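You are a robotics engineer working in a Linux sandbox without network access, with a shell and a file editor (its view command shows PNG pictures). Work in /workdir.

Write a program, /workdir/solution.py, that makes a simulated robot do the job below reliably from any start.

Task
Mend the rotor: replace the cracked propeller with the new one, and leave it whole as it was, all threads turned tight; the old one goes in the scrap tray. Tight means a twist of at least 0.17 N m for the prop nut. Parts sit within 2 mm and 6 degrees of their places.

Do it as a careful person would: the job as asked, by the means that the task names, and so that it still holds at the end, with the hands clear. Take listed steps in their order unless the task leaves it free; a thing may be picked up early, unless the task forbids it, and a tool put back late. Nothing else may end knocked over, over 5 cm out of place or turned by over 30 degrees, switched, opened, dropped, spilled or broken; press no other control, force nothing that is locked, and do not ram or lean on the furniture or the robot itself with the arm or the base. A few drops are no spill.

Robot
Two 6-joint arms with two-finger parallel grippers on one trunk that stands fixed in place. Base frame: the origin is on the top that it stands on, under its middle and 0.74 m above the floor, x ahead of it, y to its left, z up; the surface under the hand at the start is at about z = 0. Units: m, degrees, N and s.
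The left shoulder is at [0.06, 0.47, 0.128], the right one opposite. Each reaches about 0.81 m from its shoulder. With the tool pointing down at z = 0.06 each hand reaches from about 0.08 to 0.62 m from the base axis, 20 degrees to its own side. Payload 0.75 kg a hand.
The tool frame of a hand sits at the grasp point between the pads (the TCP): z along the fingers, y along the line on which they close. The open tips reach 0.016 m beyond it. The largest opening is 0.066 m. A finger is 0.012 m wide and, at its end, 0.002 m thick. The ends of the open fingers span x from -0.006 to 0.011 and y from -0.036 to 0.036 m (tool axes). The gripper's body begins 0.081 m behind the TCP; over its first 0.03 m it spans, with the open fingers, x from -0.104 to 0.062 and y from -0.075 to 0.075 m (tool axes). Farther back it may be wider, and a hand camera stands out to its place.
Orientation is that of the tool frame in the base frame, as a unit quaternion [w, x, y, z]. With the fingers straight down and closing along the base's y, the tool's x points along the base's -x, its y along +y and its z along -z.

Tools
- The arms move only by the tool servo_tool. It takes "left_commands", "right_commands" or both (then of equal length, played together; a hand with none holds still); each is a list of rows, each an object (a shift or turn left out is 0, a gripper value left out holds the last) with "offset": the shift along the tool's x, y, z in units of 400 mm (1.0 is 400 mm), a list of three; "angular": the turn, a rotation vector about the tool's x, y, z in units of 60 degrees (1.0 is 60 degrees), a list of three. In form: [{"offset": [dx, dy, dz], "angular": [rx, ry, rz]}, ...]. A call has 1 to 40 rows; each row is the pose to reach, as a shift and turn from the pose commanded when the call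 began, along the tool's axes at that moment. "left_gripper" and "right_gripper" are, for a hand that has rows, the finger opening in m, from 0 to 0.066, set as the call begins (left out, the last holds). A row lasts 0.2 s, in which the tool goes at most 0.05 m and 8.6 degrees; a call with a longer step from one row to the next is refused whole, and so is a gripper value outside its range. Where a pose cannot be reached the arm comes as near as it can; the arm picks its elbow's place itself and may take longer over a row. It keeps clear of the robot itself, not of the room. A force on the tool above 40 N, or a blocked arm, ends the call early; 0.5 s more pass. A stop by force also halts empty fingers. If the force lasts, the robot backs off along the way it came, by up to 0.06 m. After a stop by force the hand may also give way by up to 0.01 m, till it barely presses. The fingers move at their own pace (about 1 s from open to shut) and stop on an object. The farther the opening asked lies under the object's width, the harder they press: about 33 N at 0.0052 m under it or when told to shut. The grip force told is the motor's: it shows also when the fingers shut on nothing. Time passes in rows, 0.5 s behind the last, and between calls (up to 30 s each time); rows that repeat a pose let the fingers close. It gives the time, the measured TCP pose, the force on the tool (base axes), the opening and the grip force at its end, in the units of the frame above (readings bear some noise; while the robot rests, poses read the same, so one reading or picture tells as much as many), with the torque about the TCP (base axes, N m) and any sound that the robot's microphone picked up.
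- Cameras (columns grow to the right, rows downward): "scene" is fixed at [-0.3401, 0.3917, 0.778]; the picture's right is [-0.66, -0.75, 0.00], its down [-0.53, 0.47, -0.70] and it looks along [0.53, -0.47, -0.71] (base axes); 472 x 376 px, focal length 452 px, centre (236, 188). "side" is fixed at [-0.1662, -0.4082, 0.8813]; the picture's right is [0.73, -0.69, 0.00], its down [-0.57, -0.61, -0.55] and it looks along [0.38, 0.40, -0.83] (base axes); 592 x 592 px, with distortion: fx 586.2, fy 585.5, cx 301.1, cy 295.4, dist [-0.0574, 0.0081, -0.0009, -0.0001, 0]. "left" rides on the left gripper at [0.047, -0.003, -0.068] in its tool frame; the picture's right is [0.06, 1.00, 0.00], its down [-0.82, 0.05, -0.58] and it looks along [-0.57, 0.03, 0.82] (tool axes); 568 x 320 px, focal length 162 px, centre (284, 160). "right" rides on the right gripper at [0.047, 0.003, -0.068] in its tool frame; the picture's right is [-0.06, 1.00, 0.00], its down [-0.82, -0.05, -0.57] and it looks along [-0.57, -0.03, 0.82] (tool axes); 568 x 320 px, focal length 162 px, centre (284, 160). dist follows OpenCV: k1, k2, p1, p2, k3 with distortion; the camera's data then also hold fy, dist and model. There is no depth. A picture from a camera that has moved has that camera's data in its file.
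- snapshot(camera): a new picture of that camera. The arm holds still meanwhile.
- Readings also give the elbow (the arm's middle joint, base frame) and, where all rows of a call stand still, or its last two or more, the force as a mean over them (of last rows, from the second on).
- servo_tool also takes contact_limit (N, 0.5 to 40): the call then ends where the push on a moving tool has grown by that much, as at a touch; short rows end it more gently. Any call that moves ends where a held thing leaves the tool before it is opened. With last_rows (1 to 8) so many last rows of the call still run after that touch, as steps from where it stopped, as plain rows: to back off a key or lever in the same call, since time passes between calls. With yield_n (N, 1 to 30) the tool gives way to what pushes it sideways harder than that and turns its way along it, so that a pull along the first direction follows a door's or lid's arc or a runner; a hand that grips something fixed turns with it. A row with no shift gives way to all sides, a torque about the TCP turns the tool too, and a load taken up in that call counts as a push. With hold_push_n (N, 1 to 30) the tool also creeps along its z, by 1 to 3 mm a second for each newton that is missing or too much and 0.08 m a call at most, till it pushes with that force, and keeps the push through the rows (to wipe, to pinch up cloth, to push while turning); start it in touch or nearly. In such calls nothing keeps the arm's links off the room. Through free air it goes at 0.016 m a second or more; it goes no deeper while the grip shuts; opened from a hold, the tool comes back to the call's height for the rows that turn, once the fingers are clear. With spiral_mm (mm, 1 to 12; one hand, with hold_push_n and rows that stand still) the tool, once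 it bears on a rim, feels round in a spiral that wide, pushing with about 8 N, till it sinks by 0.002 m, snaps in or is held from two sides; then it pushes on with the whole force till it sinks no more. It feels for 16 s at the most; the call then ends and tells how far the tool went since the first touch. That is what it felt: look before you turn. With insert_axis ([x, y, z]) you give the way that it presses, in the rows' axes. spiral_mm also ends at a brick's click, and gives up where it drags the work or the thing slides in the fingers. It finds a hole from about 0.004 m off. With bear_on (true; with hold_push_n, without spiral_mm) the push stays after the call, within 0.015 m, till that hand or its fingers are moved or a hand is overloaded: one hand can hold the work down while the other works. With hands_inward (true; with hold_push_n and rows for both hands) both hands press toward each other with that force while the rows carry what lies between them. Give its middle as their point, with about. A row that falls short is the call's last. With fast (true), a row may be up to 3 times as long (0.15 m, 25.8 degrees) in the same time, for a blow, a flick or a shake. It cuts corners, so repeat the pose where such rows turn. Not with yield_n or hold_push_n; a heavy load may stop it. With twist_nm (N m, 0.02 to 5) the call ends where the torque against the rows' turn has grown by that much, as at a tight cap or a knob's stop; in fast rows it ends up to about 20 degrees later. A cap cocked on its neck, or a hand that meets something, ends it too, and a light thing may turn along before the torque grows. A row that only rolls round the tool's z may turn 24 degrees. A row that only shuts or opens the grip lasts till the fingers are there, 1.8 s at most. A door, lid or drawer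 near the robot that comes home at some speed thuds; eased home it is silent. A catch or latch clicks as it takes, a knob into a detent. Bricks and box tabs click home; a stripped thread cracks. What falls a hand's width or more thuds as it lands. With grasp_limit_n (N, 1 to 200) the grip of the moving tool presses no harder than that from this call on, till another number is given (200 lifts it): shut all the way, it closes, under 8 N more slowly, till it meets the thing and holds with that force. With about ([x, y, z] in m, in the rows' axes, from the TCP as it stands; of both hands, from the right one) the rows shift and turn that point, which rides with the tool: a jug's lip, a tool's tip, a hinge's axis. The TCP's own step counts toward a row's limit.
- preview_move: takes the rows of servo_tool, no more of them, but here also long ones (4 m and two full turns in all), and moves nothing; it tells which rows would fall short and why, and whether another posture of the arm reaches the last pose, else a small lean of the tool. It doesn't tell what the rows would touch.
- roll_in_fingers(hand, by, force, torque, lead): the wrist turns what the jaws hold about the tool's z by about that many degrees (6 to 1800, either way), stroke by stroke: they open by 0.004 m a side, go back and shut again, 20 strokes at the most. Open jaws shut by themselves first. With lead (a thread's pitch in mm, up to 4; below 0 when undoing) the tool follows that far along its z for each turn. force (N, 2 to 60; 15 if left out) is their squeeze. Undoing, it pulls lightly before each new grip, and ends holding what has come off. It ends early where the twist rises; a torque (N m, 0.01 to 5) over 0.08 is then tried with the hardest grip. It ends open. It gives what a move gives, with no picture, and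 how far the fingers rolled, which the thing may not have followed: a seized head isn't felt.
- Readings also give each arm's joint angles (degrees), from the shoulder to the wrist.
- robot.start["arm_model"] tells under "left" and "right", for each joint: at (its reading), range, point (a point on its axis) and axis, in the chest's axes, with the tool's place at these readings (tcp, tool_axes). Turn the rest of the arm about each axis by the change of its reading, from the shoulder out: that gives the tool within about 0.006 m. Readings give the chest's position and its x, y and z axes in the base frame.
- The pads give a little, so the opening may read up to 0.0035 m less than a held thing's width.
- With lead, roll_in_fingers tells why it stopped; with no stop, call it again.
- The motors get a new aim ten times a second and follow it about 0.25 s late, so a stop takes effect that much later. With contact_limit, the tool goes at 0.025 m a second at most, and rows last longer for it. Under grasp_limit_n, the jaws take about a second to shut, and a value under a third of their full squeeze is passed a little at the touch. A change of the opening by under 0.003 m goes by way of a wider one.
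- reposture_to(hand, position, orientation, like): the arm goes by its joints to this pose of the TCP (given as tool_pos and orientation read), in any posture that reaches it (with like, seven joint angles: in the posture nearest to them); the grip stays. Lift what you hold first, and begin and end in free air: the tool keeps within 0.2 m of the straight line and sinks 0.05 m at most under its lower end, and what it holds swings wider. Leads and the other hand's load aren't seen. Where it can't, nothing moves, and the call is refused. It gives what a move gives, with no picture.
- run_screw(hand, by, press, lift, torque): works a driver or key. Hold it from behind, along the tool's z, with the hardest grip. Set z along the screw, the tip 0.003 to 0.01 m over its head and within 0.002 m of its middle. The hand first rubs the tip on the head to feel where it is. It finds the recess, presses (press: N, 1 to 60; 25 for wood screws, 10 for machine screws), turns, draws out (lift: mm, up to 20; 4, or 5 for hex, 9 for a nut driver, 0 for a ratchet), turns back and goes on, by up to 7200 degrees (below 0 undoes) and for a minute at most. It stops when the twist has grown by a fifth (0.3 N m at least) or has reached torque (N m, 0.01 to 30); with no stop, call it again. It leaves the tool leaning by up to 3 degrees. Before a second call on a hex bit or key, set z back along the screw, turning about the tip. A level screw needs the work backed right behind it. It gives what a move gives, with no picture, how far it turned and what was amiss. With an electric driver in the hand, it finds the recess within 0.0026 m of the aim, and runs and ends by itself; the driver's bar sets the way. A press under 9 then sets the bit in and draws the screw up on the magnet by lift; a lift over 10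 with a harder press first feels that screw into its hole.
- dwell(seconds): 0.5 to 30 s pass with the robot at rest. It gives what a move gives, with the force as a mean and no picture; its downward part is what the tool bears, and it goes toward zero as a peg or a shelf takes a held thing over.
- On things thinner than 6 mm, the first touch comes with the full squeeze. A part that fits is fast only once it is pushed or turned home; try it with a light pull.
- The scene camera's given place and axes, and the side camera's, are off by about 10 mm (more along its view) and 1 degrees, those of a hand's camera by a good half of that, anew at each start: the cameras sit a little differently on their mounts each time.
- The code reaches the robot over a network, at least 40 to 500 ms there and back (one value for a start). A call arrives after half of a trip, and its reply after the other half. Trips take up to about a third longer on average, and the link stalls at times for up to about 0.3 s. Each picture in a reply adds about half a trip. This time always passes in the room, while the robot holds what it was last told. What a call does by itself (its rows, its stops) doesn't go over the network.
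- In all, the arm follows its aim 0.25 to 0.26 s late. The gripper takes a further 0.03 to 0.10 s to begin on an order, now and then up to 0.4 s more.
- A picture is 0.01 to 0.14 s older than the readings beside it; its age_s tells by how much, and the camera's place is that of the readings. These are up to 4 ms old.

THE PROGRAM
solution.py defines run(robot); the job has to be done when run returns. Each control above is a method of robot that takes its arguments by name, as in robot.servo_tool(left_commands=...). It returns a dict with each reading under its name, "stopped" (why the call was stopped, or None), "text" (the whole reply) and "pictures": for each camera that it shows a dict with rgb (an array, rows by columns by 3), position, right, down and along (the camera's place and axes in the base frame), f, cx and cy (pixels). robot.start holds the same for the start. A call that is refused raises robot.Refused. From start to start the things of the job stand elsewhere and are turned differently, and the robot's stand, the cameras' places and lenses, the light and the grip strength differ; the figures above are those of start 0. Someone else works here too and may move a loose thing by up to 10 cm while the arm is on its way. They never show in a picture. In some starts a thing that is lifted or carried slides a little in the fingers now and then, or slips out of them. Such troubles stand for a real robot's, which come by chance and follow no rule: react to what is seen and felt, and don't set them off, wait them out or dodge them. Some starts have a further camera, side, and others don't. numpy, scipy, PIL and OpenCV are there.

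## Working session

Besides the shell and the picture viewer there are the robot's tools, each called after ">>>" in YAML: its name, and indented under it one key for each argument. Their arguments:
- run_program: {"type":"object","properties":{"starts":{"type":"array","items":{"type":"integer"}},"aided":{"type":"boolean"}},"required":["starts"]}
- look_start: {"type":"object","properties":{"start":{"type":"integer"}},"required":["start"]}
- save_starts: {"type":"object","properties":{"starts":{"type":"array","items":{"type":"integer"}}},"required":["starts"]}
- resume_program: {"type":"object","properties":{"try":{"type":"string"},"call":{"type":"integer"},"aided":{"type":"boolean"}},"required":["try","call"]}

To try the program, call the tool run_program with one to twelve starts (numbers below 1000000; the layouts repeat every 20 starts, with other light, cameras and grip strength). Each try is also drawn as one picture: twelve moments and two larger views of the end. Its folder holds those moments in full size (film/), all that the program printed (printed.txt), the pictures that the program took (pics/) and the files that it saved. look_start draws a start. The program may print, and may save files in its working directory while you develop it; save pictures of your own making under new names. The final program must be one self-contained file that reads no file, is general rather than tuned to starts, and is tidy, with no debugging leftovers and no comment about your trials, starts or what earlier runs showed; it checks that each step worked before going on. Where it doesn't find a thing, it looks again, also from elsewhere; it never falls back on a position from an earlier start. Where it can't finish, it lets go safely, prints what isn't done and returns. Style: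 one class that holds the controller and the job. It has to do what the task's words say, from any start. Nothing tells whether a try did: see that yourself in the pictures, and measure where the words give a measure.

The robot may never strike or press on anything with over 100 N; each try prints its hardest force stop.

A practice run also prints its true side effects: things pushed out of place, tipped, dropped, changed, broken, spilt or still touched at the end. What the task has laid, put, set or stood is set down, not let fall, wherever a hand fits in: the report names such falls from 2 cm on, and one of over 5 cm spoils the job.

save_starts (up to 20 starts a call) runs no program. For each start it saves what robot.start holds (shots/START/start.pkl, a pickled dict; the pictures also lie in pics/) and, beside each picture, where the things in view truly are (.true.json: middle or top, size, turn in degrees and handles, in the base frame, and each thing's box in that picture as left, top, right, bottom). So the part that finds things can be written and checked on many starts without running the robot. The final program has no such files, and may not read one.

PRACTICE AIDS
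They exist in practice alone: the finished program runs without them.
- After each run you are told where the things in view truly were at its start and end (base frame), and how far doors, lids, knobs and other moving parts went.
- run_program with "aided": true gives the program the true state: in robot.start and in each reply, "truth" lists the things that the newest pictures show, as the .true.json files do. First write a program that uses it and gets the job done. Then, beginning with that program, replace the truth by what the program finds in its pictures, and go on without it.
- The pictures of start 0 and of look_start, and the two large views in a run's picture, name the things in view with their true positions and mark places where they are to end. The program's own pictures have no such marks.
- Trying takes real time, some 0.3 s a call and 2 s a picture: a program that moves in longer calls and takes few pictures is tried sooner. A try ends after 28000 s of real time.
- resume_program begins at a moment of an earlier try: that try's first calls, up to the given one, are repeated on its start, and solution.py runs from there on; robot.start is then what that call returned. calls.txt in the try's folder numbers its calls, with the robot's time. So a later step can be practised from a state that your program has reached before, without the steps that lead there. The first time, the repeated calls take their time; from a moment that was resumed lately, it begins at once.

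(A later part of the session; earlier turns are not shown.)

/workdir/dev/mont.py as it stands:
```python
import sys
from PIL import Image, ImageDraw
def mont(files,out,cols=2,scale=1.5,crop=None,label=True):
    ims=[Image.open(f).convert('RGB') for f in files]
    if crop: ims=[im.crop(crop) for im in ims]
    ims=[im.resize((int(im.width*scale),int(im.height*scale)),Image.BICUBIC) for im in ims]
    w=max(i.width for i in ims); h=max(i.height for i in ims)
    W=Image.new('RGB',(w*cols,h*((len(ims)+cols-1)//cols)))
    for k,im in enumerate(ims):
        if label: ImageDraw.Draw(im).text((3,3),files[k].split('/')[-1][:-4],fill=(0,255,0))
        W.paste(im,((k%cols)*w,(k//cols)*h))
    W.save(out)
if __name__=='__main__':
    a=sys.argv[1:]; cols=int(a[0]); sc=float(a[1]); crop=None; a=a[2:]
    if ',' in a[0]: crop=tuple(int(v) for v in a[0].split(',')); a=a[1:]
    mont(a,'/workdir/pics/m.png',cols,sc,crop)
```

```bash
cd /workdir; cat dev/tools.py; python3 dev/mont.py 2 1.5 runs/023_start208/v057.png runs/023_start208/v058.png runs/023_start208/v059.png runs/023_start208/v060.png
```

```text
import sys,pickle,glob,json; sys.path.insert(0,'/workdir/dev')
from head import *
from PIL import Image
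np.set_printoptions(precision=2,suppress=True,linewidth=220)
def load(f):
    f=f[:-4] if f.endswith(('.png','.pkl')) else f
    v=SimpleNamespace(**pickle.load(open(f+'.pkl','rb'))); v.image=np.array(Image.open(f+'.png').convert('RGB')).astype(np.float32); v.name=f
    v.clear=np.zeros(v.image.shape[:2],np.uint8); v.mask=outline(v,v.tool,fingers(FINGER,v.opening),v.clear).mask
    return v
def draw(v,items,scale=3,crop=None,label=None):
    im=cv2.resize(np.clip(v.image,0,255).astype(np.uint8),None,fx=scale,fy=scale,interpolation=cv2.INTER_CUBIC)
    for place,B,mask in items:
        e=outline(v,place,B,mask,2)
        if not len(e.points): continue
        uv=project(v,transform(inverse(v.camera)@place,e.points)); off,q=find_edges(v,uv,e,2)
        for p,g in zip(uv,q*(abs(off)<0.9)): cv2.circle(im,tuple(np.rint((p+0.5)*scale-0.5).astype(int).tolist()),1,(0,255,0) if g>0.3 else (255,0,255),-1)
    if crop: im=im[int(crop[1]*scale):int(crop[3]*scale),int(crop[0]*scale):int(crop[2]*scale)].copy()
    cv2.putText(im,label or v.name[-14:],(3,12),0,0.45,(255,255,0),1)
    return im
def sheet(ims,cols,out='/workdir/pics/m.png'):
    h=max(i.shape[0] for i in ims); w=max(i.shape[1] for i in ims)
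    S=np.zeros((h*((len(ims)+cols-1)//cols),w*cols,3),np.uint8)
    for k,i in enumerate(ims): S[k//cols*h:k//cols*h+i.shape[0],k%cols*w:k%cols*w+i.shape[1]]=i
    cv2.imwrite(out,S[...,::-1])
def sd(v,place,corners,uv):
    p=project(v,transform(inverse(v.camera)@place,corners)); h=p[cv2.convexHull(p.astype(np.float32),returnPoints=False)[:,0]]
    d=np.roll(h,-1,0)-h; n=d[:,::-1]*(1,-1)/np.linalg.norm(d,axis=1)[:,None]
    return ((uv[:,None]-h[None])*n[None]).sum(2).max(1)
def dims(sets,D0,sig=3,free=(5,5,5,2,2,2),pv=pose(z=130),reaches=(5,4,3,2,2,2)):
    """sets: list of [view, place, bodiesfn]"""
    D=dict(D0); keys=list(D); P0=[s[1] for s in sets]; sg=np.array([sig.get(k,3) if isinstance(sig,dict) else sig for k in keys],float)
    for reach in reaches:
        H=np.diag(sg**-2); g=-np.array([D[k]-D0[k] for k in keys])/sg**2; sc=[]
        for s,p0 in zip(sets,P0):
            v,place,fn=s[:3]; fr=s[3] if len(s)>3 else free; B=fn(D); r=fit(v,place,B,v.mask,fr,pv,p0,(reach,reach)); s[1]=place=r.place; sc.append(r.score)
            e=outline(v,place,B,v.mask); uv=project(v,transform(inverse(v.camera)@place,e.points)); off,q=find_edges(v,uv,e,reach); uv=uv+off[:,None]*e.normals
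            def res(B,place):
                out=np.zeros(len(uv))
                for k in np.unique(e.owners): m=e.owners==k; out[m]=sd(v,place,B[int(k)].corners,uv[m])
                return out
            r0=res(B,place); w=q*e.weights/(1+(r0/max(0.4,reach*0.3))**2)**2/0.36
            Jd=np.array([(r0-res(fn({**D,k:D[k]+0.02}),place))/0.02 for k in keys]).T
            Jp=np.array([(r0-res(B,place@pv@pose(*np.eye(6)[k]*0.02)@inverse(pv)))/0.02 for k in range(6)]).T
            A=Jd.T@(Jp*w[:,None]); Hi=np.linalg.inv(Jp.T@(Jp*w[:,None])+np.diag(np.array(fr,float)**-2))
            H+=Jd.T@(Jd*w[:,None])-A@Hi@A.T; g+=Jd.T@(w*r0)-A@Hi@(Jp.T@(w*r0))
        for k,d in zip(keys,np.linalg.solve(H,g)): D[k]+=d
    print(np.round(sc,2)); print(' '.join('%s=%.2f(%.2f)'%(k,D[k],e) for k,e in zip(keys,np.sqrt(np.diag(np.linalg.inv(H))))))
    return D
```

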